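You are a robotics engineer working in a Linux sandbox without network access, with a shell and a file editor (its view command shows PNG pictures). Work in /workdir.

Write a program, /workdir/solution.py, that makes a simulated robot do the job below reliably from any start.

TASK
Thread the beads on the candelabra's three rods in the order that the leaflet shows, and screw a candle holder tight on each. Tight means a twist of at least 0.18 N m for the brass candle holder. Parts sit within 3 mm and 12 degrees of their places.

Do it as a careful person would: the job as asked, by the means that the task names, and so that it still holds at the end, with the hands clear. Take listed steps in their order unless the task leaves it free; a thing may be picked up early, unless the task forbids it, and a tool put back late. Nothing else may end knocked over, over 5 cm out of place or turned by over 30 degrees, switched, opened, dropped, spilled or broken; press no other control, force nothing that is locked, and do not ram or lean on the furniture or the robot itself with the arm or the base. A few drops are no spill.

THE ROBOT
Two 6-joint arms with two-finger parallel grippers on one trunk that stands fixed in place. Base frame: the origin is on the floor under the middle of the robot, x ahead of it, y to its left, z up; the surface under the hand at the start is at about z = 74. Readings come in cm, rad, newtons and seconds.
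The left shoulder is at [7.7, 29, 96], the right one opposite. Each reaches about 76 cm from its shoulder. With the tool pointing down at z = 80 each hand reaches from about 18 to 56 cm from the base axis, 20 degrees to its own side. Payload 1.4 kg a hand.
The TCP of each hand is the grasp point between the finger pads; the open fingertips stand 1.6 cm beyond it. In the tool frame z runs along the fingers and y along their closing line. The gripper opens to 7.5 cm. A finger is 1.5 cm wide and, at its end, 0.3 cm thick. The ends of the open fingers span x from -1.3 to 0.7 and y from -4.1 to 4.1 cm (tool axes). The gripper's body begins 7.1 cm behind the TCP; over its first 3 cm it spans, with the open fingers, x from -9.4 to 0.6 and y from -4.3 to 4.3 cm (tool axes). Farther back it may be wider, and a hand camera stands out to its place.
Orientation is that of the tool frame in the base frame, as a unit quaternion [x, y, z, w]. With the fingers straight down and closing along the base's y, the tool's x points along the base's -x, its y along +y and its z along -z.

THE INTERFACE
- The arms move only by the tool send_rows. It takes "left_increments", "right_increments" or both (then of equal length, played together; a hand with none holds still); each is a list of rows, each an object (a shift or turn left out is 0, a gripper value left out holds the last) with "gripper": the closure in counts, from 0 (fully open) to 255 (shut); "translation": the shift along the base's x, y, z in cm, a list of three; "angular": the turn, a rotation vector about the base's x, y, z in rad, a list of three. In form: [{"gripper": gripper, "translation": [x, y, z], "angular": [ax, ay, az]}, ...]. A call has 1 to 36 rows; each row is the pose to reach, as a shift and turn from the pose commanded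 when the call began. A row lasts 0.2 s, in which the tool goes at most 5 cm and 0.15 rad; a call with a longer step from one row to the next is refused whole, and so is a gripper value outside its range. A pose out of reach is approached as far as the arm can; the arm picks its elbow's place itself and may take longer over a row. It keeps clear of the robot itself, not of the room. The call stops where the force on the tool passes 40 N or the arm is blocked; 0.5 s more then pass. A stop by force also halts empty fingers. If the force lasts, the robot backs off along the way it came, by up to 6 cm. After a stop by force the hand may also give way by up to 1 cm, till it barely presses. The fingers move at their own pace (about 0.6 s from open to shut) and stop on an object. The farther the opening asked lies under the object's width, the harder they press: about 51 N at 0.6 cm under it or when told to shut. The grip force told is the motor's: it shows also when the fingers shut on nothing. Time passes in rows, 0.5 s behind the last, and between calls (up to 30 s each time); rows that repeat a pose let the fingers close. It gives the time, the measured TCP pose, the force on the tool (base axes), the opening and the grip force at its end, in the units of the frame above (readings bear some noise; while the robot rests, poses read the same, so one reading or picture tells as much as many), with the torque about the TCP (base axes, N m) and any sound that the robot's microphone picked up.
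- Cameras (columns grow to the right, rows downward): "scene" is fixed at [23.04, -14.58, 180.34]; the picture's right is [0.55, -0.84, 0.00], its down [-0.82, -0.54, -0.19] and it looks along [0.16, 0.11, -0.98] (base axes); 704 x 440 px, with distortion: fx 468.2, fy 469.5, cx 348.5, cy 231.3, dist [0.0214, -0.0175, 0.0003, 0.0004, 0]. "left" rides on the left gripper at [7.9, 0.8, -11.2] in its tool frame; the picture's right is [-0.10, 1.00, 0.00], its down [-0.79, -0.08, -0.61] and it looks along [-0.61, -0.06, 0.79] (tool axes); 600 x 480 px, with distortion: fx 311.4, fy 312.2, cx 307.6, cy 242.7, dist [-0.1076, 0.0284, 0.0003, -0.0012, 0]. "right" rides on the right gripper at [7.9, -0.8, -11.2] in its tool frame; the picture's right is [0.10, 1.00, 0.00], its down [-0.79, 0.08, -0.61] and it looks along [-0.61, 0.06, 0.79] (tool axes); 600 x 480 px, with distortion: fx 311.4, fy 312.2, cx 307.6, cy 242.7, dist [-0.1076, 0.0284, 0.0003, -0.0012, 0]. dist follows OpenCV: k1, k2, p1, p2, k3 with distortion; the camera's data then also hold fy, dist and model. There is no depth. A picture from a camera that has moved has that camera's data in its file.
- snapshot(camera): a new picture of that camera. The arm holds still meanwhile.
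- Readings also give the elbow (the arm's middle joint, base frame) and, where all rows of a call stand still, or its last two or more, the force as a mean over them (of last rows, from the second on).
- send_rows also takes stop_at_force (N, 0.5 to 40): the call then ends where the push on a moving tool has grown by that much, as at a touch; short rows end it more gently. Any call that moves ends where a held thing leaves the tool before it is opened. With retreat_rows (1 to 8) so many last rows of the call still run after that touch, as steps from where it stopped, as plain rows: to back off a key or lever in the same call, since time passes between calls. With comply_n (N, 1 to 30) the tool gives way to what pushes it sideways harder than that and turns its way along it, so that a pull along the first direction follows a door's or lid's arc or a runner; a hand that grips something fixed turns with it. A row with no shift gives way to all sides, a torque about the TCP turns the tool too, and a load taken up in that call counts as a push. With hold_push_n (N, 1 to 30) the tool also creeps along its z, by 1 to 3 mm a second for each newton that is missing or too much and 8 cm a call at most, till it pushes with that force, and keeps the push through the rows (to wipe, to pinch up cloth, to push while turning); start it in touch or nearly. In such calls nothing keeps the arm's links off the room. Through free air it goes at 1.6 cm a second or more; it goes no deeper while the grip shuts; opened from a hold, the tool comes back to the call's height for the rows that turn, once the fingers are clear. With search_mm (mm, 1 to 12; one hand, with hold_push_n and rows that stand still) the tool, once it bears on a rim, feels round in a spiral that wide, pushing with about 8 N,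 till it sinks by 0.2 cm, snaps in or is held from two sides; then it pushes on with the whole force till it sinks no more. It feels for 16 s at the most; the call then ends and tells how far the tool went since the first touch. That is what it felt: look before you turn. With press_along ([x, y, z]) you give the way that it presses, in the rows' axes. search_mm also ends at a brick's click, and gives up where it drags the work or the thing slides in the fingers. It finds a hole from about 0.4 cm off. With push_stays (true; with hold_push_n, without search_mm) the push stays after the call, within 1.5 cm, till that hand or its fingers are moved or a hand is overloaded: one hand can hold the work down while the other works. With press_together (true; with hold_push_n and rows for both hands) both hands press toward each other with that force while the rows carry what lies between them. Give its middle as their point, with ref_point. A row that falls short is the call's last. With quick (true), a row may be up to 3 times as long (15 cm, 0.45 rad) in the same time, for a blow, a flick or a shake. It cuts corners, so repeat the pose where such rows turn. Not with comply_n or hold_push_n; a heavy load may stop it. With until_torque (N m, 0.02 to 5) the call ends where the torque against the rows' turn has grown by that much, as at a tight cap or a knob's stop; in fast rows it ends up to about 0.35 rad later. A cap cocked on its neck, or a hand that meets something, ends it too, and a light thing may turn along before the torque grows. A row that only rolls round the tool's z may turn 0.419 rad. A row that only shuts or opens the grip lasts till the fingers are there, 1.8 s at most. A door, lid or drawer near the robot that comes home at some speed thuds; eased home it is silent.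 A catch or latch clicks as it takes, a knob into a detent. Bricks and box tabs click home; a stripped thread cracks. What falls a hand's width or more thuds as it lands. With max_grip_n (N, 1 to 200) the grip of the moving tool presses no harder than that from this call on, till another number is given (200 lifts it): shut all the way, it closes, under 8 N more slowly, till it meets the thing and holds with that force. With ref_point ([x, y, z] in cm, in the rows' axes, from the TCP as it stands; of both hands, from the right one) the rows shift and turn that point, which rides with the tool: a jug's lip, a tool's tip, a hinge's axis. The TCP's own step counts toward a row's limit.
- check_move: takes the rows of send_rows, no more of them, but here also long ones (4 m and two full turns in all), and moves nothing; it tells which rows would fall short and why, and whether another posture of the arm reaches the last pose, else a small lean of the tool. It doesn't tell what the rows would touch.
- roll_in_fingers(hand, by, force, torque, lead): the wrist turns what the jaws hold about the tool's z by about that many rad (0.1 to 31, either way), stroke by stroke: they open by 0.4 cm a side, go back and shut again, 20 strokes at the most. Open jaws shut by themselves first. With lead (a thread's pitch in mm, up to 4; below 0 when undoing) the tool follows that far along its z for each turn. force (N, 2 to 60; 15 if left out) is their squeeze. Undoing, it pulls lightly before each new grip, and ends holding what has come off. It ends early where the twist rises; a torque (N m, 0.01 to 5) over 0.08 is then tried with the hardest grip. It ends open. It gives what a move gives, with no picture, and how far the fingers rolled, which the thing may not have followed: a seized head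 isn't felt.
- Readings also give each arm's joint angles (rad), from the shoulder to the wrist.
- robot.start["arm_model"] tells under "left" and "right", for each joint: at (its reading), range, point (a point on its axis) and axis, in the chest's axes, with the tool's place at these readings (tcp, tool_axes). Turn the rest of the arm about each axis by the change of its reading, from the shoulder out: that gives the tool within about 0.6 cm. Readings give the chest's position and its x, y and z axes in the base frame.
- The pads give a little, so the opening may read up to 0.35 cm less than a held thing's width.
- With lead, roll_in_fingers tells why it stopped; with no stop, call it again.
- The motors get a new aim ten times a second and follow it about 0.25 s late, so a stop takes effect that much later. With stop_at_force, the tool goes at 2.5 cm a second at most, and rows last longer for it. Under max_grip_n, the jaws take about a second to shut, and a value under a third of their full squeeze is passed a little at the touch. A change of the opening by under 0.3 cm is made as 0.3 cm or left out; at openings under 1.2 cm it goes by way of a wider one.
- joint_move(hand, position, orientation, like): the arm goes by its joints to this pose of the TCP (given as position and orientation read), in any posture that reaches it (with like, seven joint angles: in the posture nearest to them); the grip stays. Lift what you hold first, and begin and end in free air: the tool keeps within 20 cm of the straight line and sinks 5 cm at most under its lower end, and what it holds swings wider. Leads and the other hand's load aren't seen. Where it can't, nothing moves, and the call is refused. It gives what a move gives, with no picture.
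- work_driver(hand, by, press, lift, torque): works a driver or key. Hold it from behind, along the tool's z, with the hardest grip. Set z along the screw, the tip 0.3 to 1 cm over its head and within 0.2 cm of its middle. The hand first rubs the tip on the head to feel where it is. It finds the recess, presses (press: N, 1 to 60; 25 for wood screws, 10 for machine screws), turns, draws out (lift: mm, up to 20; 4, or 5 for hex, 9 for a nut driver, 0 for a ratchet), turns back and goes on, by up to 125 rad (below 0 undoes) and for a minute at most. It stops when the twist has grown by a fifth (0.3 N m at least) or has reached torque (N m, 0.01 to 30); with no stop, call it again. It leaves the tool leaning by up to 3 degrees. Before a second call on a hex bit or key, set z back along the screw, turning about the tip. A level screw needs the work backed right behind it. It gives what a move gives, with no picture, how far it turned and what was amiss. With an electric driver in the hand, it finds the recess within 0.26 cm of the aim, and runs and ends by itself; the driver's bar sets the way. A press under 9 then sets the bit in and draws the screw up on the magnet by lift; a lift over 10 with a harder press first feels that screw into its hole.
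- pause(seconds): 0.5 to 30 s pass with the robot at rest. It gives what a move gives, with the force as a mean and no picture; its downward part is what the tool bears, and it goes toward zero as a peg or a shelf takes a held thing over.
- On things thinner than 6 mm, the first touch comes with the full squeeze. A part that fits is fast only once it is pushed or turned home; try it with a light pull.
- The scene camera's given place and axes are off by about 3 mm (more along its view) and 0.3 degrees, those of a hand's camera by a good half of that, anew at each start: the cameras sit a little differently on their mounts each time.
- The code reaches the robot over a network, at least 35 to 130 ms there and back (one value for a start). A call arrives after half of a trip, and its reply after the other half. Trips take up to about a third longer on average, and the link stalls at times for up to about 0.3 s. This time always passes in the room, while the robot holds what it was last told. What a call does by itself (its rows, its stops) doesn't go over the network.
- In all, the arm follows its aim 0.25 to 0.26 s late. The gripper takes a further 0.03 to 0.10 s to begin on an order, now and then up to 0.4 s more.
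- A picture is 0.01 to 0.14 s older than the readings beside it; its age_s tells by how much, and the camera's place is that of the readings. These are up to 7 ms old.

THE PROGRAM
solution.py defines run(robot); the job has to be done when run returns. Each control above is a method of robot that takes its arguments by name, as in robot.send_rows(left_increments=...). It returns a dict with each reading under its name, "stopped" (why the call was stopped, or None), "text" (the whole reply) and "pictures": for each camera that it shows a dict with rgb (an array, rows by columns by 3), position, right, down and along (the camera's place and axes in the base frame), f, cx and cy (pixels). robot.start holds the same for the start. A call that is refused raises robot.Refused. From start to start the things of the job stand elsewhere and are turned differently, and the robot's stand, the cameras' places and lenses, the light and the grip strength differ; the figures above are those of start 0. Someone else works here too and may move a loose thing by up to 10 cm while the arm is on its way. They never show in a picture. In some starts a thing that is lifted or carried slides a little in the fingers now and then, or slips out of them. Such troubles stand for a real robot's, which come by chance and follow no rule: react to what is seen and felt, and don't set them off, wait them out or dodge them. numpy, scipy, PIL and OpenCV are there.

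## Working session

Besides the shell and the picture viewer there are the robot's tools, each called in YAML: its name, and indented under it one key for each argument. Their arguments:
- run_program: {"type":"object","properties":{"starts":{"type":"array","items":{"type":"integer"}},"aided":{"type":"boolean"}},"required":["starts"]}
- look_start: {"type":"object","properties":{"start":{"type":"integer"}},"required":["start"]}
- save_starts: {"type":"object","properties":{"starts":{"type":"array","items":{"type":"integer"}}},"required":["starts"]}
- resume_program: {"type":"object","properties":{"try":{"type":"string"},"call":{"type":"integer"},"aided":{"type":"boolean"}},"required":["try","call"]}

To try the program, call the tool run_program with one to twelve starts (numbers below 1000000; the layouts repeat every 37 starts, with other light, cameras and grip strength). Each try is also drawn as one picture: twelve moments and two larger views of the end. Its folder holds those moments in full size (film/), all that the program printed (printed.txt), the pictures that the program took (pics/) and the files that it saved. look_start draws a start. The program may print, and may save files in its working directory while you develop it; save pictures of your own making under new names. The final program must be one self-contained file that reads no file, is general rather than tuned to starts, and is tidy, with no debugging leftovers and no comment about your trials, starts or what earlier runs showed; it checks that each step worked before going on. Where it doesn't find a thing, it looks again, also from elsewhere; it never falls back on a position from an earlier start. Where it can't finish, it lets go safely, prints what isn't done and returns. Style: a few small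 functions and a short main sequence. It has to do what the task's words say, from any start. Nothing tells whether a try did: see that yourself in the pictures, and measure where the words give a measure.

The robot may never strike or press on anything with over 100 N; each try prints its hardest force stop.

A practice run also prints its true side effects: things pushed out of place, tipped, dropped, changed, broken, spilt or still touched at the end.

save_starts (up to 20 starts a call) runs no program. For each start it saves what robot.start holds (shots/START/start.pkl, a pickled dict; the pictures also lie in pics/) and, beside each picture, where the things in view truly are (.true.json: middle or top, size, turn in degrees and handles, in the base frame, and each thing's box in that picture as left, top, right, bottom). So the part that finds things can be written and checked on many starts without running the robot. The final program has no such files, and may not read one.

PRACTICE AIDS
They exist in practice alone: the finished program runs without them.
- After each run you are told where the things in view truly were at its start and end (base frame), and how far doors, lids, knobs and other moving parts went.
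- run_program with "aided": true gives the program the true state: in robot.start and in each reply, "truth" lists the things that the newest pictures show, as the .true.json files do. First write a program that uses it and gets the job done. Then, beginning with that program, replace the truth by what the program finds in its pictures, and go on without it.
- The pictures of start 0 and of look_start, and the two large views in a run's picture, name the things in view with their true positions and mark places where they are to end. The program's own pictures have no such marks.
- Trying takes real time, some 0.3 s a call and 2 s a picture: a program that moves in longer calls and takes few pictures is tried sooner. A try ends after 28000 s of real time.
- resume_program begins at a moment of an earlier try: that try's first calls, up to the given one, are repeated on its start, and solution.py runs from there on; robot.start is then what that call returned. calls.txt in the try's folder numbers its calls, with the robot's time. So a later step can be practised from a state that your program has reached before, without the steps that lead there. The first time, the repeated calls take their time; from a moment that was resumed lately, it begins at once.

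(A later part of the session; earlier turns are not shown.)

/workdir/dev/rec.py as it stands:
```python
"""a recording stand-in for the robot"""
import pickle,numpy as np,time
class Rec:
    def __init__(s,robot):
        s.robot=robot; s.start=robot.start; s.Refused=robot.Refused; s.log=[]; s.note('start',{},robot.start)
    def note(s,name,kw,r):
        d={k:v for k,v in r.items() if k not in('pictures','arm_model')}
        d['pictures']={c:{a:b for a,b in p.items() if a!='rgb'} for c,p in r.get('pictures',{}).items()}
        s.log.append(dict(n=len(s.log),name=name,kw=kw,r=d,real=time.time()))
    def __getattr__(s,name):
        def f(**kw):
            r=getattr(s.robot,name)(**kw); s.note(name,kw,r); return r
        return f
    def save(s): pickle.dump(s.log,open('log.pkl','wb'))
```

View /workdir/pics/a.png

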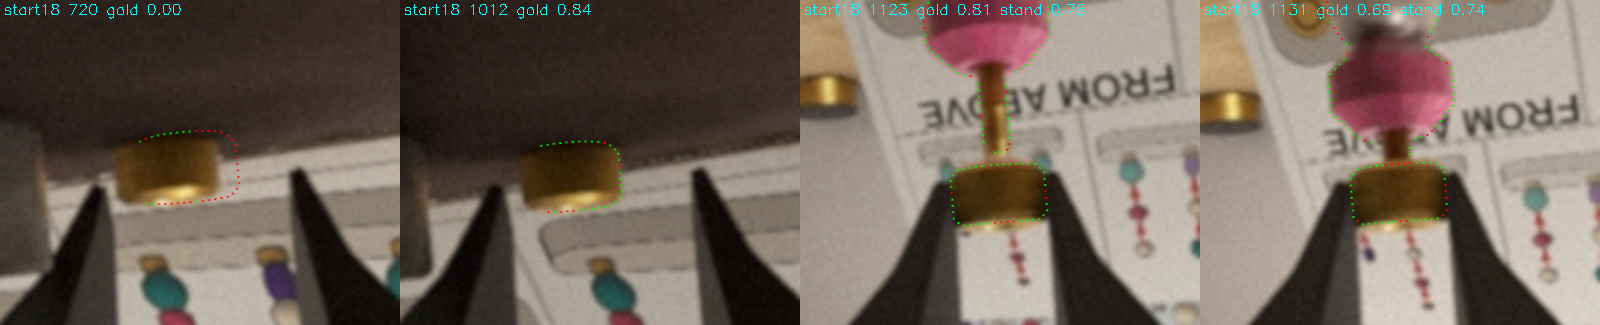

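```bash
cd /workdir/dev; wc -l src/*.py; cat src/h_job.py src/z_main.py
```

```text
  232 src/a_core.py
   99 src/b_view.py
  191 src/c_parts.py
  173 src/d_fit.py
  143 src/d_scene.py
  136 src/e_arm.py
  142 src/f_world.py
  134 src/g_plan.py
  301 src/h_job.py
   15 src/z_main.py
 1566 total


# ---------------------------------------------------------------- taking, threading and screwing

NUDGES = [0, 0.18, -0.18, 0, 0.38, -0.38]  # along the line of sight, where the camera judges a place worst
PITCH = 0.1
SNUG, TIGHT = 0.12, 0.25  # N m


def level_axes(held):
    """For each of the HEADINGS, the tool's axes with which a held part stands upright."""
    axis = upward(held.kind, held.axis)
    R = tool(0, lean_for(axis))
    return about(2, HEADINGS) @ axes_along(R @ axis).T @ R


def best_stroke(costs):
    """Cost, index of the first heading and angle of the best clockwise stroke, from the costs of the HEADINGS."""
    costs = stroke_costs(costs)
    size, *others, middle = cheapest(costs)
    return costs.min(), (*others, (middle + size + 2) % len(HEADINGS)), 2 * (size + 2) * (HEADINGS[1] - HEADINGS[0])


def ahead(R):
    """The level direction in which the hand's camera looks."""
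    return -unit(R[:, 0] * [1, 1, 0])


def arc(begin, end, step):
    return np.linspace(begin, end, int(abs(end - begin) / step) + 2)[1:]


class Job(Planner):
    def reach_for(self, arm, part, R, handle, but=None):
        """Bring the open fingers round a part, steering by pictures. Gives the TCP's place."""
        p = self.grips(arm, part, R, handle, but)[0]
        self.attempt, offset = (p, R), p - part.p
        self.travel(arm, arm.joints(p + 5 * way_out(R), R), part.kind.width + 1.6)
        part.cov, hidden = np.zeros((6, 6)), behind_trunk(arm, p, R)
        for distance, doubt in ((1.8, 0.4), (0, 0.2), (0, 0.15)):
            part.doubt(doubt * np.array([1, 1, 0.25]), 0.01 if part.upright else 0.06)
            if not hidden and not part.fit(arm.view(), 0.4, int(45 * doubt)) and distance:
                raise Trouble(f"a {part.kind.name} is not where it was seen")
            arm.settle(part.p + offset + distance * way_out(R), R, tries=1 if distance else 3)
        if norm(arm.pose[0] - part.p - offset) > 0.45:
            raise Trouble(f"the fingers did not get round a {part.kind.name}")
        return part.p + offset

    def pick(self, arm, part, R, handle):
        self.suspect, self.offered = part, False
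        self.reach_for(arm, part, R, handle)
        p, axes = arm.pose
        arm.grip(0)
        if arm.opening < 0.8 or (part.upright or handle == CUP) and abs(arm.opening + 0.15 - part.kind.width) > 0.3:
            raise Trouble(f"the fingers missed a {part.kind.name}")
        self.parts.remove(part)
        arm.held, self.suspect = part.moved(-p @ axes, axes.T), None
        arm.held.doubt(0.35, 0)
        arm.go([arm.joints(p + 5 * way_out(R), R)], 1.5)
        self.check_hold(arm, arm.view())

    def check_hold(self, arm, view):
        """See how the held part sits now, as it may slide in the fingers."""
        if arm.opening < 0.8:
            raise Trouble(f"a {arm.held.kind.name} has slipped out of the fingers")
        arm.held.doubt(0.15, 0.01)
        arm.held.centre_in_fingers()
        arm.held.fit(view.in_hand(), 0.45, 16)

    def put_down(self, arm, relays):
        """Set the held part down on a free spot, as nearly upright as the arm can."""
        held, (spots, costs) = arm.held, relays
        lean = lean_for(held.axis)
        spot, row, column = cheapest(costs[arm] + tilt_cost(held.kind, lean)[:, None])
        R = GRID[row, column]
        if held.kind.tilt(R @ held.axis) < 12 * DEG:
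            R = level_axes(held)[column]
        balls = arm.balls(arm.opening + 1.2)[:-1]
        height = max(held.kind.reach(-R[2] @ held.axis) - R[2] @ held.p, (balls[:, 3] - balls[:, :3] @ R[2]).max())
        p = spots[spot] - R @ held.p * [1, 1, 0] + height * UP
        self.attempt = p, R
        self.travel(arm, arm.joints(p + 4 * way_out(R), R))
        self.check_hold(arm, arm.view())
        arm.slide(p + 0.6 * UP, R)
        arm.feel_down(p, R, -0.1)
        self.suspect = arm.held.moved(*arm.pose)
        self.parts.append(self.suspect)
        self.release(arm)
        arm.slide(p + 5 * way_out(R), R)
        self.inspect(self.suspect)

    def release(self, arm):
        arm.held = None
        arm.grip(arm.opening + 1.3)

    def look_at_stand(self, arm, *hiding):
        """Refit the candelabra, and the part that is held, to a new picture."""
        view = arm.view()
        if arm.held:
            self.check_hold(arm, view)
            hiding += (arm.held.moved(*arm.pose),)
        self.stand.doubt(0.12, 0.003)
        if not self.stand.fit(view, 0.55, 14, [outline for part in hiding for outline in part.outlines(view)]):
            self.lost = True
            raise Trouble("the candelabra is not where it was seen")
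        return view

    def come_near(self, arm, target, q, skip=0):
        """Take a posture like q from which a place is in plain sight."""
        postures = self.viewpoints(arm, [target])
        if len(postures):
            self.travel(arm, postures[np.argsort(norm(postures - q))[min(skip, len(postures) - 1)]])

    def on_tip(self, arm, rod, R):
        """The TCP's place with the held part's foot on a rod's tip. Outlines put that part a little too far away."""
        return self.stand.tip(rod) - arm.held.kind.bottom * UP - R @ arm.held.p + 0.08 * arm.held.kind.radius * ahead(R)

    def hover(self, arm, rod, R, nudge):
        """Bring the held part just over a rod's tip, steering by pictures. Gives the TCP's place at the touch."""
        for looks in range(4):
            self.look_at_stand(arm)
            p = self.on_tip(arm, rod, R) + nudge * ahead(R)
            if looks and norm((arm.pose[0] - p - 0.5 * UP) * [1, 1, 0.3]) < 0.15:
                break
            arm.settle(p + 0.5 * UP, R)
        return p

    def enter(self, arm, rod, R, enough, depth):
        """Let the held part sink onto a rod's tip, trying nearby places if it is not then seen to be on."""
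        self.attempt, self.offered = (self.on_tip(arm, rod, R), R), True
        self.stand.rest()
        self.come_near(arm, self.stand.tip(rod) - 5.5 * UP, arm.linkage.joints(*self.attempt))
        self.look_at_stand(arm)
        self.travel(arm, arm.joints(self.on_tip(arm, rod, R) + 1.5 * UP, R))
        for nudge in NUDGES:
            p = self.hover(arm, rod, R, nudge)
            if arm.feel_down(p, R, depth) > enough:
                self.look_at_stand(arm)
                sunk = self.on_tip(arm, rod, arm.pose[1]) - arm.pose[0]
                if norm(sunk[:2]) < 0.45 and sunk[2] > 0.8 * enough:
                    return
            arm.go([arm.joints(np.r_[arm.pose[0][:2], p[2] + 1], R)], 1)
        raise Trouble(f"a {arm.held.kind.name} would not go on its rod")

    def thread(self, arm, rod, R):
        """Thread the held bead, take it down the rod while the hand can follow freely, and let it slide home."""
        self.enter(arm, rod, R, 0.68, 1.0)
        top, p = self.on_tip(arm, rod, R)[2], arm.pose[0]
        way = p - np.arange(1, p[2] - top + self.stand.TIPS[rod, 2] - self.stand.filled(rod) - 3)[:, None] * UP
        q, balls = arm.linkage.joints(way, R), hand_balls(arm.hand, arm.opening + 1.3)
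        free = (self.things(arm, rod).gap(q, balls) > 0.7) & (self.things(arm).gap(q, balls[PAST_FINGERS]) > 0.7)
        for place in way[np.cumprod(free) > 0]:
            arm.slide(place, R, 0.5)
            if norm((arm.pose[0] - place) * [1, 1, 0.6]) > 0.35:
                break
        self.release(arm)
        arm.slide(np.r_[p[:2], top + 1], R, 1.0)
        self.back_off(arm)

    def start_holder(self, arm, rod, R, stroke):
        """Set the held candle holder on a rod's thread and give it a first turn."""
        self.enter(arm, rod, R, 0.27, 0.48)
        p, R = arm.pose
        arm.swing(p + R @ arm.held.p, p, R, arc(0, -stroke, 0.08), 3)
        arm.go([arm.q])
        self.release(arm)
        arm.withdraw()

    def is_on(self, arm, kind, rod):
        """Look whether a part has come to lie on top of a rod's stack, and if so note it."""
        for skip in (0, 40, 120):
            self.come_near(arm, self.stand.next_on(rod, kind).p, arm.q, skip)
            view = self.look_at_stand(arm, self.stand.next_on(rod, kind))
            if self.stand.shows_next(view, rod, kind):
                self.stand.add(rod, kind)
                return True
        return False

    def advance(self, kind, rod):
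        """Take a part, unless one is held, and put it on the rod or on a spot on the way."""
        arm, relays = next((arm for arm in self.arms if arm.held), None), None
        if not arm:
            (_, arm, part, R, handle), relays = self.choose(kind, rod)
            if part not in self.inspected and (not part.upright or behind_trunk(arm, part.p, R)):
                return self.inspect(part)
            self.pick(arm, part, R, handle)
        R = level_axes(arm.held)
        costs = self.rod_costs(arm, kind, rod, R, arm.held.p)[1]
        cost, heading, stroke = best_stroke(costs) if kind is HOLDER else (costs.min(), costs.argmin(), 0)
        if relays or cost > 12:
            return self.put_down(arm, relays or self.relay_costs(kind, self.onward_costs(kind, rod)))
        if kind is HOLDER:
            self.start_holder(arm, rod, R[heading], stroke)
        else:
            self.thread(arm, rod, R[heading])
        if not self.is_on(arm, kind, rod):
            raise Trouble(f"the {kind.name} is not seen on its rod")

    def twist(self, arm, pivot, p, R, angles, push, torque):
        """Grip a candle holder, turn it until it resists with a torque, and let go. Tells if it did, and the angle."""
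        arm.grip(0)
        if abs(arm.opening + 0.15 - HOLDER.width) > 0.3:
            raise Trouble("the fingers missed the candle holder")
        if push:
            arm.swing(pivot, p, R, [0, 0], push)
        resisted = arm.swing(pivot, p, R, angles, push, until_torque=torque)
        turned = wrap(bearing(R[:, 1]) - bearing(arm.pose[1][:, 1]))
        if push and not resisted:
            arm.swing(pivot, p, R, [-turned])
        arm.grip(3.8)
        return resisted, turned

    def tighten(self, rod):
        """Screw a candle holder down, and twist it until it gives no more while the hand presses the candelabra down."""
        holder = self.stand.topmost(rod)
        liking = 3 * (LEANS[:, None] - 25 * DEG) ** 2
        (cost, start, stroke), arm = min(((best_stroke(self.grips(arm, holder, GRID, CUP, rod)[1] + liking), arm)
                                          for arm in self.arms), key=lambda found: found[0][0])
        if cost == np.inf:
            raise Trouble("no arm can turn the candle holder")
        R = GRID[start]
        p, snug, push, total = self.reach_for(arm, holder, R, CUP, rod), False, 7, 0
        for _ in range(int(45 / stroke) + 6):
            if snug:
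                snug, turned = self.twist(arm, holder.p, p, R, arc(0, -0.5, 0.03), push, TIGHT)
                if snug and turned < 0.13:
                    self.stand.screwed_down(rod)
                    return arm.withdraw()
                if not snug:
                    self.look_at_stand(arm)
                    push = 13
            else:
                snug, turned = self.twist(arm, holder.p, p, R, arc(0, -stroke, 0.14 if total < 18 else 0.08), 0, SNUG)
            p, total = p - turned / (2 * np.pi) * PITCH * UP, total + turned
            arm.swing(holder.p, p, R, arc(-turned, 0, 0.14))
            arm.settle(p, R, 0.15, 2)
        raise Trouble("a candle holder does not get tight")

    def back_off(self, arm):
        """Go straight up until the hand is clear of the things, or as high as the arm reaches."""
        if arm.opening < 0.8 or arm.squeeze > 5 and not arm.held:
            self.release(arm)
        p, R = arm.pose
        q = arm.linkage.joints(p + np.arange(0, 15, 0.5)[:, None] * UP, R)
        gaps = np.minimum(self.obstacles(arm).gap(q, arm.balls()), 2.0)
        if gaps.argmax():
            arm.go(q[1:gaps.argmax() + 1])

    def recover(self, kind, rod):
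        """After a trouble: get clear, and find out anew where things are."""
        self.failures, self.attempt = self.failures + [self.attempt] * bool(self.attempt), None
        for arm in self.arms:
            self.back_off(arm)
        if self.lost:
            self.survey()
        if self.suspect:
            self.inspect(self.suspect)
        nearer = min(self.arms, key=lambda arm: norm(arm.linkage.shoulder - self.stand.tip(rod)))
        if self.missing(kind) > 0 and not (self.offered and self.is_on(nearer, kind, rod)):
            self.survey()

    def put_on(self, kind, rod):
        """Put a part on a rod, and screw it tight if it is a candle holder, recovering from troubles on the way."""
        stack, trouble, self.failures, self.offered = self.stand.stacks[rod], None, [], False
        before = len(stack)
        for _ in range(16):
            try:
                if trouble:
                    self.stand.keep(rod, before)
                    self.recover(kind, rod)
                    trouble = None
                if len(stack) == before:
                    self.advance(kind, rod)
                if len(stack) > before:
                    return kind is HOLDER and self.tighten(rod)
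            except Trouble as error:
                trouble = error
        raise trouble or Trouble(f"could not bring a {kind.name} to its rod")

    def take_stock(self):
        """Survey the table, and again if something has not been found."""
        for tries_left in (2, 1, 0):
            try:
                self.survey()
                if tries_left < 2 or not any(self.missing(kind) > 0 for kind in KINDS):
                    return
            except Trouble:
                if not tries_left:
                    raise

    def clear_away(self):
        """Set down what is still held, and take both hands away from the work."""
        for arm in self.arms:
            with contextlib.suppress(Trouble):
                self.back_off(arm)
                if arm.held:
                    self.put_down(arm, self.relay_costs(arm.held.kind, self.onward_costs(arm.held.kind, MIDDLE)))
        for arm in 2 * self.arms:
            with contextlib.suppress(Trouble):
                self.back_off(arm)
                self.park(arm)


def run(robot):
    job, to_do = Job(robot), list(STEPS)
    try:
        job.take_stock()
        while to_do:
            job.put_on(*to_do[0])
            to_do.pop(0)
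    except Trouble as trouble:
        print(f"Stopped because {trouble}. Not done:")
        for kind, rod in to_do:
            print(f"  {kind.name} on the {('left', 'middle', 'right')[rod]} rod")
    finally:
        job.clear_away()
```

```bash
cd /workdir/dev; cat src/e_arm.py src/f_world.py
```

```text
# ---------------------------------------------------------------- driving an arm

class Arm:
    """One arm, driven by its true joint angles.

    Its errors are six joint offsets, the TCP's shift in a plain posture, the shoulder's tilt and the
    camera's shift on its mount.
    """

    def __init__(self, robot, hand):
        self.robot, self.hand, self.wood, self.held = robot, hand, None, None
        self.linkage = Linkage([6.0, 30.0 * SIDE[hand], 96.0])
        self.parked = self.linkage.joints(np.array([24, 30.0 * SIDE[hand], 99]), tool(0, 0.2))
        self.set_errors(USUAL_ERRORS[0])
        self.read(robot.start)
        self.aim = self.reading

    def set_errors(self, errors):
        self.errors, self.shift = errors, np.zeros(3)
        self.shift = errors[6:9] + self.linkage.pose(PLAIN_POSTURE)[0] - self.linkage.pose(self.corrected(PLAIN_POSTURE))[0]

    @property
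    def q(self):
        return self.corrected(self.reading)

    @property
    def pose(self):
        return self.linkage.pose(self.q)

    def corrected(self, reading):
        """The true joint angles at a reading. Near full stretch the joints make only a part of the tilt and shift."""
        q = reading + self.errors[:6] + sag(reading + self.errors[:6])
        (p, R), tilt = self.linkage.pose(q), self.errors[9:12] / 1000
        nearby = p + np.cross(tilt, p - self.linkage.shoulder) + self.shift / 1000, rotation(tilt) @ R
        change = 1000 * (self.linkage.joints(*nearby) - q)
        return q + change / np.maximum(abs(change).max(-1, keepdims=True) / 0.14, 1)

    def reading_at(self, q):
        reading = np.array(q)
        for _ in range(10):
            reading += 0.8 * (q - self.corrected(reading))
        return reading

    @property
    def mount(self):
        place, turn = CAMERA_MOUNT[self.hand]
        return place + self.errors[12:], rotation(turn)

    def camera(self, q):
        (p, R), (place, axes) = self.linkage.pose(q), self.mount
        return p + apply(R, place), R @ axes

    def tip_lines(self):
        place, axes = self.mount
        return unit(FINGERTIPS - place) @ axes

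    def read(self, reply):
        R = Rotation.from_quat(reply[self.hand + "_orientation"]).as_matrix()
        self.reading = self.linkage.joints(np.array(reply[self.hand + "_position"]), R)
        self.opening, self.squeeze = reply[self.hand + "_gripper_width"], reply[self.hand + "_grasp_force"]
        self.reply = reply

    def view(self):
        return View(self, self.robot.snapshot(camera=self.hand)["pictures"][self.hand])

    def send(self, postures, opening=None, **options):
        """Command true postures, one to a row if the step allows. Tells whether a torque stop ended the move."""
        aims = self.reading_at(postures)
        aims = np.vstack([postures_between(a, b, 4.8, 0.145) for a, b in zip([self.aim, *aims], aims)])
        for begin in range(0, len(aims), 36):
            batch = aims[begin:begin + 36]
            (p0, R0), (p, R) = self.linkage.pose(self.aim), self.linkage.pose(batch)
            rows = [{"translation": shift.tolist(), "angular": turn.tolist()}
                    for shift, turn in zip(p - p0, Rotation.from_matrix(R @ R0.T).as_rotvec())]
            if opening is not None:
                rows[0]["gripper"] = int(round(255 * (1 - np.clip(opening / 7.5, 0, 1))))
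            try:
                self.read(self.robot.send_rows(**{self.hand + "_increments": rows}, **options))
            except self.robot.Refused as refusal:
                raise Trouble(f"a move of the {self.hand} arm was refused: {refusal}") from None
            stopped = self.reply["stopped"] or next((key for key in self.reply if "out of reach" in key), None)
            self.aim = self.reading if stopped else batch[-1]
            if stopped and "until_torque" in options and "torque" in stopped:
                return True
            if stopped:
                raise Trouble(f"the {self.hand} arm stopped: {stopped}")
        return False

    def go(self, stops, step=3.5, **options):
        stops = [self.corrected(self.aim)] + list(stops)
        self.send(np.vstack([postures_between(a, b, step) for a, b in zip(stops, stops[1:])]), **options)

    def joints(self, p, R):
        q = self.linkage.joints(p, R)
        if joint_room(q).min() < -0.08:
            raise Trouble(f"a pose is out of the {self.hand} arm's reach")
        return q

    def slide(self, p, R, step=1.5):
        """Go straight to a pose; the command keeps the lead that friction and load now ask of it."""
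        start = self.pose[0]
        way = self.joints(np.linspace(start, p, int(norm(p - start) / 2) + 2)[1:], R)
        self.go(way + self.corrected(self.aim) - self.q, step)

    def settle(self, p, R, within=0.12, tries=4):
        for _ in range(tries):
            if norm(self.pose[0] - p) > within:
                self.slide(p, R)

    def withdraw(self):
        p, R = self.pose
        self.slide(p + 4 * way_out(R), R)

    def feel_down(self, p, R, depth):
        """Sink in short steps to a depth under p, or until the tool presses lightly. Tells how deep it got."""
        for _ in range(int((self.pose[0][2] - p[2] + depth + 1.8) / 0.3)):
            if p[2] - self.pose[0][2] < depth:
                self.slide(np.r_[p[:2], self.pose[0][2] - 0.3], R)
        return p[2] - self.pose[0][2]

    def swing(self, pivot, p, R, angles, push=0.0, **options):
        """Turn a pose about the upright through a pivot, one angle to a row, pushing down with a force."""
        turns = about(2, angles)
        q = self.joints(pivot + apply(turns, p - pivot), turns @ R)
        levers = (self.linkage.pose(q[:, None] + 1e-4 * np.eye(6))[0] - self.linkage.pose(q[:, None])[0])[..., 2] / 1e-4
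        return self.send(q - push * levers / JOINT_STIFFNESS, **options)

    def grip(self, opening):
        self.send([self.corrected(self.aim)] * (1 if opening else 2), opening)

    def balls(self, opening=None):
        """The hand as balls, with the part that it holds."""
        balls = hand_balls(self.hand, opening or self.opening)
        return np.vstack([balls, [*self.held.p, self.held.kind.bulk]]) if self.held else balls


# ---------------------------------------------------------------- the workplace and how it is surveyed

LOOKOUTS = [(28, 100, 5, 0.1, 0.4), (34, 100, 32, 0, -0.1), (36, 102, 28, -0.45, 0.05),
            (26, 99, 5, -0.45, -0.85), (32, 99, 8, -0.9, -0.5), (38, 100, 35, -0.85, -0.65)]  # reach, z, lean, yaw, heading
TRUNK = box([4.15, 0, 82.5], [12.65, 43.7, 3.6])


class Workplace:
    """The arms, and all that they have seen."""

    def __init__(self, robot):
        self.arms = [Arm(robot, hand) for hand in SIDE]
        self.board, self.stand, self.parts = None, Stand(), []
        self.random = np.random.default_rng(0)
        self.attempt, self.failures = None, []  # the tool pose being tried, and those at which something went wrong
        self.suspect, self.inspected = None, []  # a part that may have moved, and those seen from nearby
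        self.lost = self.offered = False  # whether the candelabra has moved, and a part was held over its rod

    def things(self, arm, but=None):
        """What an arm keeps clear of, apart from the table, the board and one part or rod."""
        other = self.arms[1 - self.arms.index(arm)]
        centres, radii = other.linkage.balls(other.parked, hand_balls(other.hand, 7.5)[::4])
        balls = [*np.c_[centres[0], radii + 5], *[(*arm.linkage.shoulder[:2], z, 6.5) for z in (88, 93, 98)]]
        balls += [(*part.p, part.kind.bulk) for part in self.parts if part is not but]
        if not self.board:
            return Obstacles(arm.linkage, [TRUNK], balls)
        rods = [rod for rod in range(3) if rod != but]
        return Obstacles(arm.linkage, [TRUNK] + self.board.furniture + self.stand.boxes(rods), balls + self.stand.balls(rods))

    def ground(self, arm, balls=()):
        return Obstacles(arm.linkage, self.board.ground if self.board else [], balls)

    def obstacles(self, arm):
        things = self.things(arm)
        things.boxes += self.ground(arm).boxes
        return things

    def travel(self, arm, q, opening=None):
        """Take an arm to a posture by a free way, with the other arm parked."""
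        for other in self.arms:
            if other is not arm:
                self.park(other)
        self.move(arm, q, opening)

    def move(self, arm, q, opening=None):
        balls = arm.balls(max(arm.opening, opening or 0))
        arm.go(route(arm.q, q, self.obstacles(arm), balls, 2.5), opening=opening)

    def park(self, arm):
        if norm(arm.q - arm.parked) > 0.1:
            self.move(arm, arm.parked)

    def pictures(self, arm, postures):
        """A picture from each posture, taken in a handy order."""
        views, postures = [], list(postures)
        while postures:
            self.travel(arm, postures.pop(norm(postures - arm.q).argmin()), None if arm.held else 7.5)
            views.append(arm.view())
        return views

    def overview(self, arm):
        reach, z, lean, yaw, heading = np.transpose(LOOKOUTS) * [[1], [1], [DEG], [SIDE[arm.hand]], [SIDE[arm.hand]]]
        p = arm.linkage.shoulder * [1, 1, 0] + np.c_[reach * np.cos(yaw), reach * np.sin(yaw), z]
        return self.pictures(arm, arm.linkage.joints(p, tool(heading, lean)))

    def viewpoints(self, arm, targets, count=1500):
        """Free postures from which the camera has a clear view of one of the targets."""
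        targets = np.array(targets)[self.random.integers(len(targets), size=count)]
        R = tool(bearing(targets - arm.linkage.shoulder) + self.random.uniform(-1.2, 1.2, count),
                 self.random.uniform(-25, 45, count) * DEG)
        place, axes = arm.mount
        sight = apply(R, axes @ unit([0, -0.42, 1])) * self.random.uniform(17, 28, (count, 1))
        q = arm.linkage.joints(targets - sight - apply(R, place), R)
        obstacles = self.obstacles(arm)
        hidden = obstacles.distance(targets - sight * np.linspace(0.17, 0.6, 9)[:, None, None]).min(0) < 0.5
        return q[(obstacles.gap(q, arm.balls(7.5)) > 3) & (joint_room(q) > 0.1) & (q[:, 2] > 0.6) & ~hidden]

    def close_views(self, arm, postures, count):
        """Pictures from some of the postures, as unlike each other as can be."""
        chosen = list(postures[:1])
        while 0 < len(chosen) < min(count, len(postures)):
            chosen.append(postures[cdist(postures, chosen).min(1).argmax()])
        return self.pictures(arm, chosen)

    def loose_parts(self, seen):
        parts = []
        for group, place in seen.groups(0.02, 2):
            kind, level = seen.kind_of(group), self.board.level(place)
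            lies_free = abs(place[2] - level - kind.top) < 1.1 and self.stand.outside(place) > 0 > self.board.outside(place) - 22
            often = len(group) > 3 or 3 * len(group) > sum(view.shows(place) for view in seen.views)
            if lies_free and often and all(norm(place - part.p) > 0.75 * (kind.radius + part.kind.radius) for part in parts):
                part, agreement = examine(seen, group, place, level)
                parts += [part] * int(agreement > 0.4)
        return parts

    def survey(self):
        """Find everything. The first survey also calibrates the arms."""
        views = [view for arm in sorted(self.arms, key=lambda arm: -norm(arm.q - arm.parked)) for view in self.overview(arm)]
        first = not self.board
        if first:
            for arm in self.arms:
                arm.wood = wood_tint([view for view in views if view.arm is arm])
            calibrate(self.arms, Sightings(views), (0.15, 0.1, 0.06, 0.03, 0.02))
        board = self.board or Board(views)
        self.stand.find(views, board)
        self.board = board
        self.note(self.loose_parts(Sightings(views)))
        targets = [part.p for part in self.parts] + [self.stand.p + self.stand.R @ [x, y, 0] for x in (-6, 6) for y in (-13, 13)]
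        if not first:
            targets += list(board.middle + MAT * UP + self.random.uniform(-1, 1, (40, 3)) * [24, 50, 0] @ board.axes.T)
        for arm in sorted(self.arms, key=lambda arm: -norm(arm.q - arm.parked)):
            views += self.close_views(arm, self.viewpoints(arm, targets), 10 if first else 6)
        seen = Sightings(views)
        if first:
            calibrate(self.arms, seen, (0.03, 0.02, 0.012), board)
        self.stand.find(views, board)
        self.note(self.loose_parts(seen))
        self.lost = False

    def missing(self, kind):
        known = [part.kind for part in self.parts + [arm.held for arm in self.arms if arm.held]]
        known += [placed for stack in self.stand.stacks for placed, _ in stack]
        return [needed for needed, _ in STEPS].count(kind) - known.count(kind)

    def note(self, found):
        """Note the parts just seen, and keep earlier ones unless these take their place or make up their number."""
        earlier, self.parts = self.parts, list(found)
        for old in earlier:
            if self.missing(old.kind) > 0 and all(norm(new.p - old.p) > 1.8 for new in found):
                self.parts.append(old)

    def inspect(self, part):
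        """Look from several sides at where a part should be, and note what lies there."""
        arm, postures = max(((arm, self.viewpoints(arm, [part.p])) for arm in self.arms), key=lambda found: len(found[1]))
        found = self.loose_parts(Sightings(self.close_views(arm, postures, 4)))
        kept = [old for old in self.parts if old is not part]
        found = [new for new in found if norm(new.p - part.p) < 4 or all(norm(new.p - old.p) > 1.8 for old in kept)]
        self.inspected += [new for new in found if norm(new.p - part.p) < 4]
        self.parts = found + [old for old in kept if all(norm(new.p - old.p) > 1.8 for new in found)]
        self.suspect = None
```

```bash
cd /workdir/dev; cat src/g_plan.py; cat wrap.py
```

```text
# ---------------------------------------------------------------- choosing how to take and place a part

HEADINGS = np.arange(-180, 180, 7.5) * DEG
LEANS = np.arange(-32.5, 53, 5) * DEG
GRID = tool(*np.meshgrid(HEADINGS, LEANS))
CUP, STEM = 1.0, -1.5  # where along its axis a candle holder is gripped
PAST_FINGERS = slice(64, None)
PAD = np.array([(x, 0, z) for x in (-0.35, -0.05, 0.2, 0.4) for z in (0.4, 0.65, 0.9, 1.1, 1.25, 1.4)])
PAD_COSTS = 4 * (PAD[:, 0] + 0.05) ** 2 + (PAD[:, 2] - 0.4) ** 3  # of holding a part at these places between the fingers


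def strain(q, gap):
    """What a posture costs: more the nearer it is to obstacles and to the joints' ends."""
    room = joint_room(q)
    cost = 0.08 / np.maximum(room, 0.01) + 0.15 / np.maximum(q[..., 2], 0.2) ** 2 + 0.1 * (q[..., 4:] ** 2).sum(-1)
    cost += 1 / np.clip(gap, 0.25, 4) + 40 * np.maximum(0.25 - gap, 0)
    return np.where((room > 0.02) & (gap > -0.3), cost, np.inf)


def cheapest(costs):
    return np.unravel_index(np.argmin(costs), np.shape(costs))


def behind_trunk(arm, p, R):
    """Whether the trunk hides the fingertips from the hand's camera at a pose."""
    sight = p + apply(R, np.linspace(UP, arm.mount[0], 15).reshape(15, *[1] * (R.ndim - 2), 3))
    return Obstacles(arm.linkage, [TRUNK], ()).distance(sight).min(0) < 0.5


def upward(kind, axis):
    """A part's axis in the tool's axes; of a bead, the end that points back toward the wrist."""
    return axis if kind is HOLDER else axis * np.where(axis[..., 2:] > 0, -1, 1)


def lean_for(axis):
    """The tool's lean at which an axis in the tool's axes stands upright."""
    return np.arctan2(-axis[..., 0], -axis[..., 2])


def tilt_cost(kind, leans):
    """What it costs to set a part down at each of the LEANS, if it stands upright at these leans."""
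    tilt = kind.tilt(about(1, np.asarray(leans)[..., None] - LEANS)[..., 2])
    return np.where(tilt < 8 * DEG, 4 * tilt, 4 + 4 * tilt)


def stroke_costs(costs):
    """From the costs of the HEADINGS, those of turning through 2 to 6 of them to either side."""
    return np.array([maximum_filter1d(costs, 2 * half + 1, mode="wrap") + 8 / half for half in range(2, 7)])


class Planner(Workplace):
    def bad_luck(self, p, R):
        """A cost for tool poses like those at which something has failed."""
        return sum((norm(p - at) < 5) * (0.7 + 3 * (norm(norm(R - axes)) < 0.45)) for at, axes in self.failures)

    def grips(self, arm, part, R, handle, but=None):
        """The TCP's places for gripping a part with tool axes R, and their costs."""
        balls = hand_balls(arm.hand, part.kind.width + 1.6)
        dish = [(*(part.p + part.R @ (1.6 * spoke - 0.75 * UP)), 0.4) for spoke in COMPASS if handle]
        ground, things = self.ground(arm, dish), self.things(arm, part if but is None else but)
        places = part.p + handle * part.axis - apply(R[..., None, :, :], PAD)
        room = joint_room(arm.linkage.joints(places, R[..., None, :, :]))
        ends = np.vstack([fingers[fingers[:, 2] > 0.8] for fingers in (balls, hand_balls(arm.hand, part.kind.width))])
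        gaps = np.zeros(room.shape)
        corners = (places[..., None, :] + (ends[:, :3] @ inverse(R))[..., None, :, :])[room > 0.02]
        gaps[room > 0.02] = (ground.distance(corners) - ends[:, 3]).min(-1)
        holds = np.where(gaps > 0, PAD_COSTS + np.interp(gaps, [0, 0.22, 0.6], [2.2, 0.4, 0]) + 0.02 / abs(room), np.inf)
        p = np.take_along_axis(places, holds.argmin(-1)[..., None, None], -2)[..., 0, :]
        q = arm.linkage.joints(p + np.multiply.outer([0, 2, 5], way_out(R)), R)
        gap = np.minimum(things.gap(q, balls), ground.gap(q, balls[balls[:, 2] < 0]))
        return p, strain(q, gap).max(0) + holds.min(-1) + 3 * behind_trunk(arm, p, R) + self.bad_luck(p, R)

    def rod_costs(self, arm, kind, rod, R, middle):
        """The TCP's places for holding a part's foot on a rod's tip, and what threading it so costs."""
        balls, things = hand_balls(arm.hand, kind.width + 1.2), self.things(arm, rod)
        p = self.stand.tip(rod) - kind.bottom * UP - apply(R, middle)
        depths = np.minimum([-1.0, 1.8, 5.0, 7.5], 0.4 if kind is HOLDER else self.stand.TIPS[rod, 2] - self.stand.filled(rod))
        q = arm.linkage.joints(np.array([p - depth * UP for depth in depths]), R)
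        above, entered, *lowered = strain(q, things.gap(q, balls))
        cost = np.maximum(above, entered) + 0.18 * np.minimum(lowered, 5).sum(0)
        return p, cost + 1.5 * (np.arcsin(-R[..., 2, 0]) - 20 * DEG) ** 2 + self.bad_luck(p, R)

    def onward_costs(self, kind, rod):
        """For each arm, what it costs to thread a part that was taken upright at each of the LEANS."""
        middle = [0, 0, 0.7] - (kind is HOLDER) * CUP * GRID[..., 2, :]
        costs = {arm: self.rod_costs(arm, kind, rod, GRID, middle)[1] for arm in self.arms}
        return {arm: (stroke_costs(cost).min(0) if kind is HOLDER else cost).min(1) for arm, cost in costs.items()}

    def free_spots(self, count=12):
        spots = self.board.middle + MAT * UP + self.random.uniform(-1, 1, (300, 3)) * [11, 31, 0] @ self.board.axes.T
        room = np.minimum(self.things(self.arms[0]).distance(spots + UP), self.stand.outside(spots))
        return spots[np.argsort(room < 4.5, kind="stable")[:count]]

    def relay_costs(self, kind, onward):
        """Free spots, and for each arm what it costs to set a part down on them and take it on from there."""
        spots, costs = self.free_spots(), {arm: [] for arm in self.arms}
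        for spot in spots:
            part = Part(kind, spot - kind.bottom * UP, UP)
            grips = {arm: self.grips(arm, part, GRID, CUP * (kind is HOLDER))[1] for arm in self.arms}
            after = min((grips[arm] + onward[arm][:, None]).min() for arm in self.arms)
            for arm in self.arms:
                costs[arm].append(grips[arm] + min(after, 30))
        return spots, {arm: np.array(cost) for arm, cost in costs.items()}

    def choices(self, parts, onward, relays=None):
        """The cheapest grip for each part, arm and handle: (cost, arm, part, tool axes, handle).

        Parts beside the candelabra are favoured, since its growing stacks will get in their way.
        """
        for part, arm in itertools.product(parts, self.arms):
            for handle in (CUP, STEM)[:2 - part.upright] if part.kind is HOLDER else (0,):
                costs = self.grips(arm, part, GRID, handle)[1]
                if relays:
                    axis = part.axis @ GRID
                    across = abs(axis[..., 1])
                    setting = relays[1][arm].min((0, 2)) + tilt_cost(part.kind, lean_for(axis))
                    costs = costs + setting.min(-1) + 12 * np.minimum(across, 0.8) + 2
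                else:
                    costs = costs + onward[arm][:, None]
                yield costs.min() - 3 * (self.stand.outside(part.p) < 4), arm, part, GRID[cheapest(costs)], handle

    def choose(self, kind, rod):
        """The best grip on a part of a kind for a rod, and the relays if it must be set down on the way."""
        parts, onward, relays = [part for part in self.parts if part.kind is kind], self.onward_costs(kind, rod), None
        best = min(self.choices([part for part in parts if part.upright], onward), key=itemgetter(0), default=[np.inf])
        if best[0] > 12:
            relays = self.relay_costs(kind, onward)
            other = min(self.choices(parts, onward, relays), key=itemgetter(0), default=[np.inf])
            best, relays = (other, relays) if other[0] < best[0] else (best, None)
        if best[0] == np.inf:
            raise Trouble(f"found no {kind.name} that can be taken")
        return best, relays
"""development wrapper: logs what sol.py does"""
import sys,time,pickle,traceback,os,shutil,importlib.util
sys.path.insert(0,'/workdir/dev')
from rec import Rec
import numpy as np
np.set_printoptions(precision=2,suppress=True,linewidth=200)
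def instrument(sol,rec):
    S=dict(depth=0,fits=[],job=None,t0=time.time())
    out=open('trace.txt','w')
    def say(*a):
        print('%4d %s'%(len(rec.log),' '*S['depth']),*a,flush=True,file=out)
        if a[0] in('!! TROUBLE','HEARD') and str(a[1])!=S.get('last'): print(len(rec.log),str(a[1])[:100]); S['last']=str(a[1])
    def short(x):
        if isinstance(x,sol.Arm): return x.hand[0]
        if isinstance(x,sol.Part): return '%s@%s/%d'%(x.kind.name[:4],x.p,x.kind.tilt(x.axis)/sol.DEG)
        if isinstance(x,sol.Kind): return x.name[:4]
        if isinstance(x,np.ndarray) and x.shape==(3,3): return 'h%d/l%d'%(np.arctan2(-x[0,1],x[1,1])/sol.DEG,np.arcsin(-x[2,0])/sol.DEG)
        if isinstance(x,float): return '%.2f'%x
        if isinstance(x,(int,np.integer,bool,np.ndarray)) or x is None: return str(x)
        return '.'
    def trace(cls,name,after=None,quiet=False):
        f=getattr(cls,name,None)
        if f is None: return
        def g(self,*a,**k):
            if isinstance(self,sol.Job): S['job']=self
            if not quiet: say(name,*map(short,a))
            S['depth']+=1
            try: r=f(self,*a,**k)
            except sol.Trouble as t:
                if not getattr(t,'said',0): say('!! TROUBLE',t); t.said=1
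                raise
            finally: S['depth']-=1
            if after: after(self,r,*a,**k)
            return r
        setattr(cls,name,g)
    def stock(j,*a):
        say('stock',[sum(p.kind is k for p in j.parts) for k in sol.KINDS],'stand',j.stand.p,'%.1f'%(sol.bearing(j.stand.R[:,0])/sol.DEG),*[short(p) for p in j.parts if not p.upright])
    def state(j,r,*a):
        if r: rec.save(); pickle.dump(S['fits'],open('fits.pkl','wb')); pickle.dump(snapshot(j),open('state_%04d.pkl'%len(rec.log),'wb')); say('done t=%.0f real=%.0f stand'%(max(a.reply['time_s'] for a in j.arms),time.time()-S['t0']),j.stand.p,'%.1f'%(sol.bearing(j.stand.R[:,0])/sol.DEG))
    def snapshot(j):
        return dict(E=[a.errors for a in j.arms],W=[a.wood for a in j.arms],aim=[a.aim for a in j.arms],board=j.board.__dict__,stand=(j.stand.p,j.stand.R,[[sol.KINDS.index(k) for k,_ in s] for s in j.stand.stacks]),parts=[(sol.KINDS.index(p.kind),p.p,p.axis) for p in j.parts])
    for n in ('pick','put_down','thread','start_holder','recover','back_off','wiggle','let_go'): trace(sol.Job,n,quiet=n=='back_off')
    trace(sol.Job,'advance',lambda j,r,k,rod:state(j,k is sol.HOLDER)); trace(sol.Job,'tighten'); trace(sol.Job,'put_on',lambda j,r,*a:state(j,True),True)
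    trace(sol.Job,'survey',lambda j,r,*a:(stock(j),state(j,True))); trace(sol.Job,'inspect',stock)
    trace(sol.Job,'is_on',lambda j,r,*a:say('is_on',r),True)
    trace(sol.Arm,'feel_down',lambda a,r,p,R,d:say('feel_down %.2f of %.2f, off'%(r,d),(a.pose[0]-p)[:2],'F',a.reply[a.hand+'_ft_force']),True)
    trace(sol.Arm,'grip',lambda a,r,o:o or say('grip %.2f'%a.opening),True)
    trace(sol.Arm,'swing',lambda a,r,*x,**k:k and say('swing',k['until_torque'],r,(a.reply['stopped'] or '')[:18],'turned %.2f'%sol.wrap(sol.bearing(a.pose[1][:,1])-sol.bearing(x[2][:,1])),'real %.0f'%(time.time()-S['t0']),a.reply[a.hand+'_wrist_torque'],a.reply[a.hand+'_ft_force']),True)
    send=sol.Arm.send
    def send2(self,*a,**k):
        try: return send(self,*a,**k)
        finally:
            if self.reply.get('heard'): say('HEARD',self.reply['heard'])
    sol.Arm.send=send2
    view=sol.Arm.view
    def view2(self):
        v=view(self); v.n=len(rec.log)-1; v.truth=rec.log[-1]['r'].get('truth'); return v
    sol.Arm.view=view2
    fit=sol.Body.fit
    draw=sol.Body.draw_to_edges
    def draw2(self,*a): r=draw(self,*a); S['raw'].append(r); return r
    sol.Body.draw_to_edges=draw2; S['raw']=[]
    def fit2(self,v,least,search=12,hiding=()):
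        p0,R0=self.p.copy(),self.R.copy(); S['raw']=[]; r=fit(self,v,least,search,hiding)
        if 1:
            name=self.kind.name[:4] if isinstance(self,sol.Part) else 'stand'; hand=v.opening==20
            say('fit',name+('*' if hand else ''),'%.2f'%r,np.array(S['raw']) if len(S['raw'])>1 else '',self.p,'moved',self.p-p0,'turn %.1f'%(sol.norm(self.R[:,2]-R0[:,2])/sol.DEG))
            f=self.rim(v,3,hiding)
            if f:
                o,c=sol.nearest_edges(*f[2:]); S['fits'].append(dict(n=v.n,name=name,hand=hand,r=r,p=self.p.copy(),R=self.R.copy(),u=np.float32(v.project(f[0])),good=c*(abs(o)<1)>.5,pose=v.arm.pose,arm=v.arm.hand))
        return r
    sol.Body.fit=fit2
    return S
def load():
    shutil.copy('/workdir/dev/sol.py','sol_used.txt')
    spec=importlib.util.spec_from_file_location('sol','/workdir/dev/sol.py'); sol=importlib.util.module_from_spec(spec); spec.loader.exec_module(sol); return sol
def restore(sol,job,f):
    d=pickle.load(open(f,'rb'))
    for a,e,w,aim in zip(job.arms,d['E'],d['W'],d['aim']): a.set_errors(e); a.wood=w; a.aim=aim
    job.board=sol.Board.__new__(sol.Board); job.board.__dict__=d['board']
    job.stand.p,job.stand.R,st=d['stand']
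    for rod,s in enumerate(st):
        for k in s: job.stand.add(rod,sol.KINDS[k])
    job.parts=[sol.Part(sol.KINDS[k],p,a) for k,p,a in d['parts']]
def shorten(sol):
    tw=sol.Job.twist; ti=sol.Job.tighten
    def twist(j,arm,pivot,p,R,angles,push,torque):
        j.n+=1
        if j.n==1: return tw(j,arm,pivot,p,R,angles,push,torque)
        return True,0.01
    def tighten(j,rod): j.n=0; return ti(j,rod)
    sol.Job.twist=twist; sol.Job.tighten=tighten
def go(robot,main=None,short=False):
    sol=load(); rec=Rec(robot)
    if short: shorten(sol)
    S=instrument(sol,rec)
    try: main(sol,rec) if main else sol.run(rec)
    except Exception: print(traceback.format_exc()[-700:])
    finally: print('stacks',[len(x) for x in S['job'].stand.stacks],'real %.0f'%(time.time()-S['t0']),'cpu %.0f'%time.process_time()); rec.save(); pickle.dump(S['fits'],open('fits.pkl','wb'))
```

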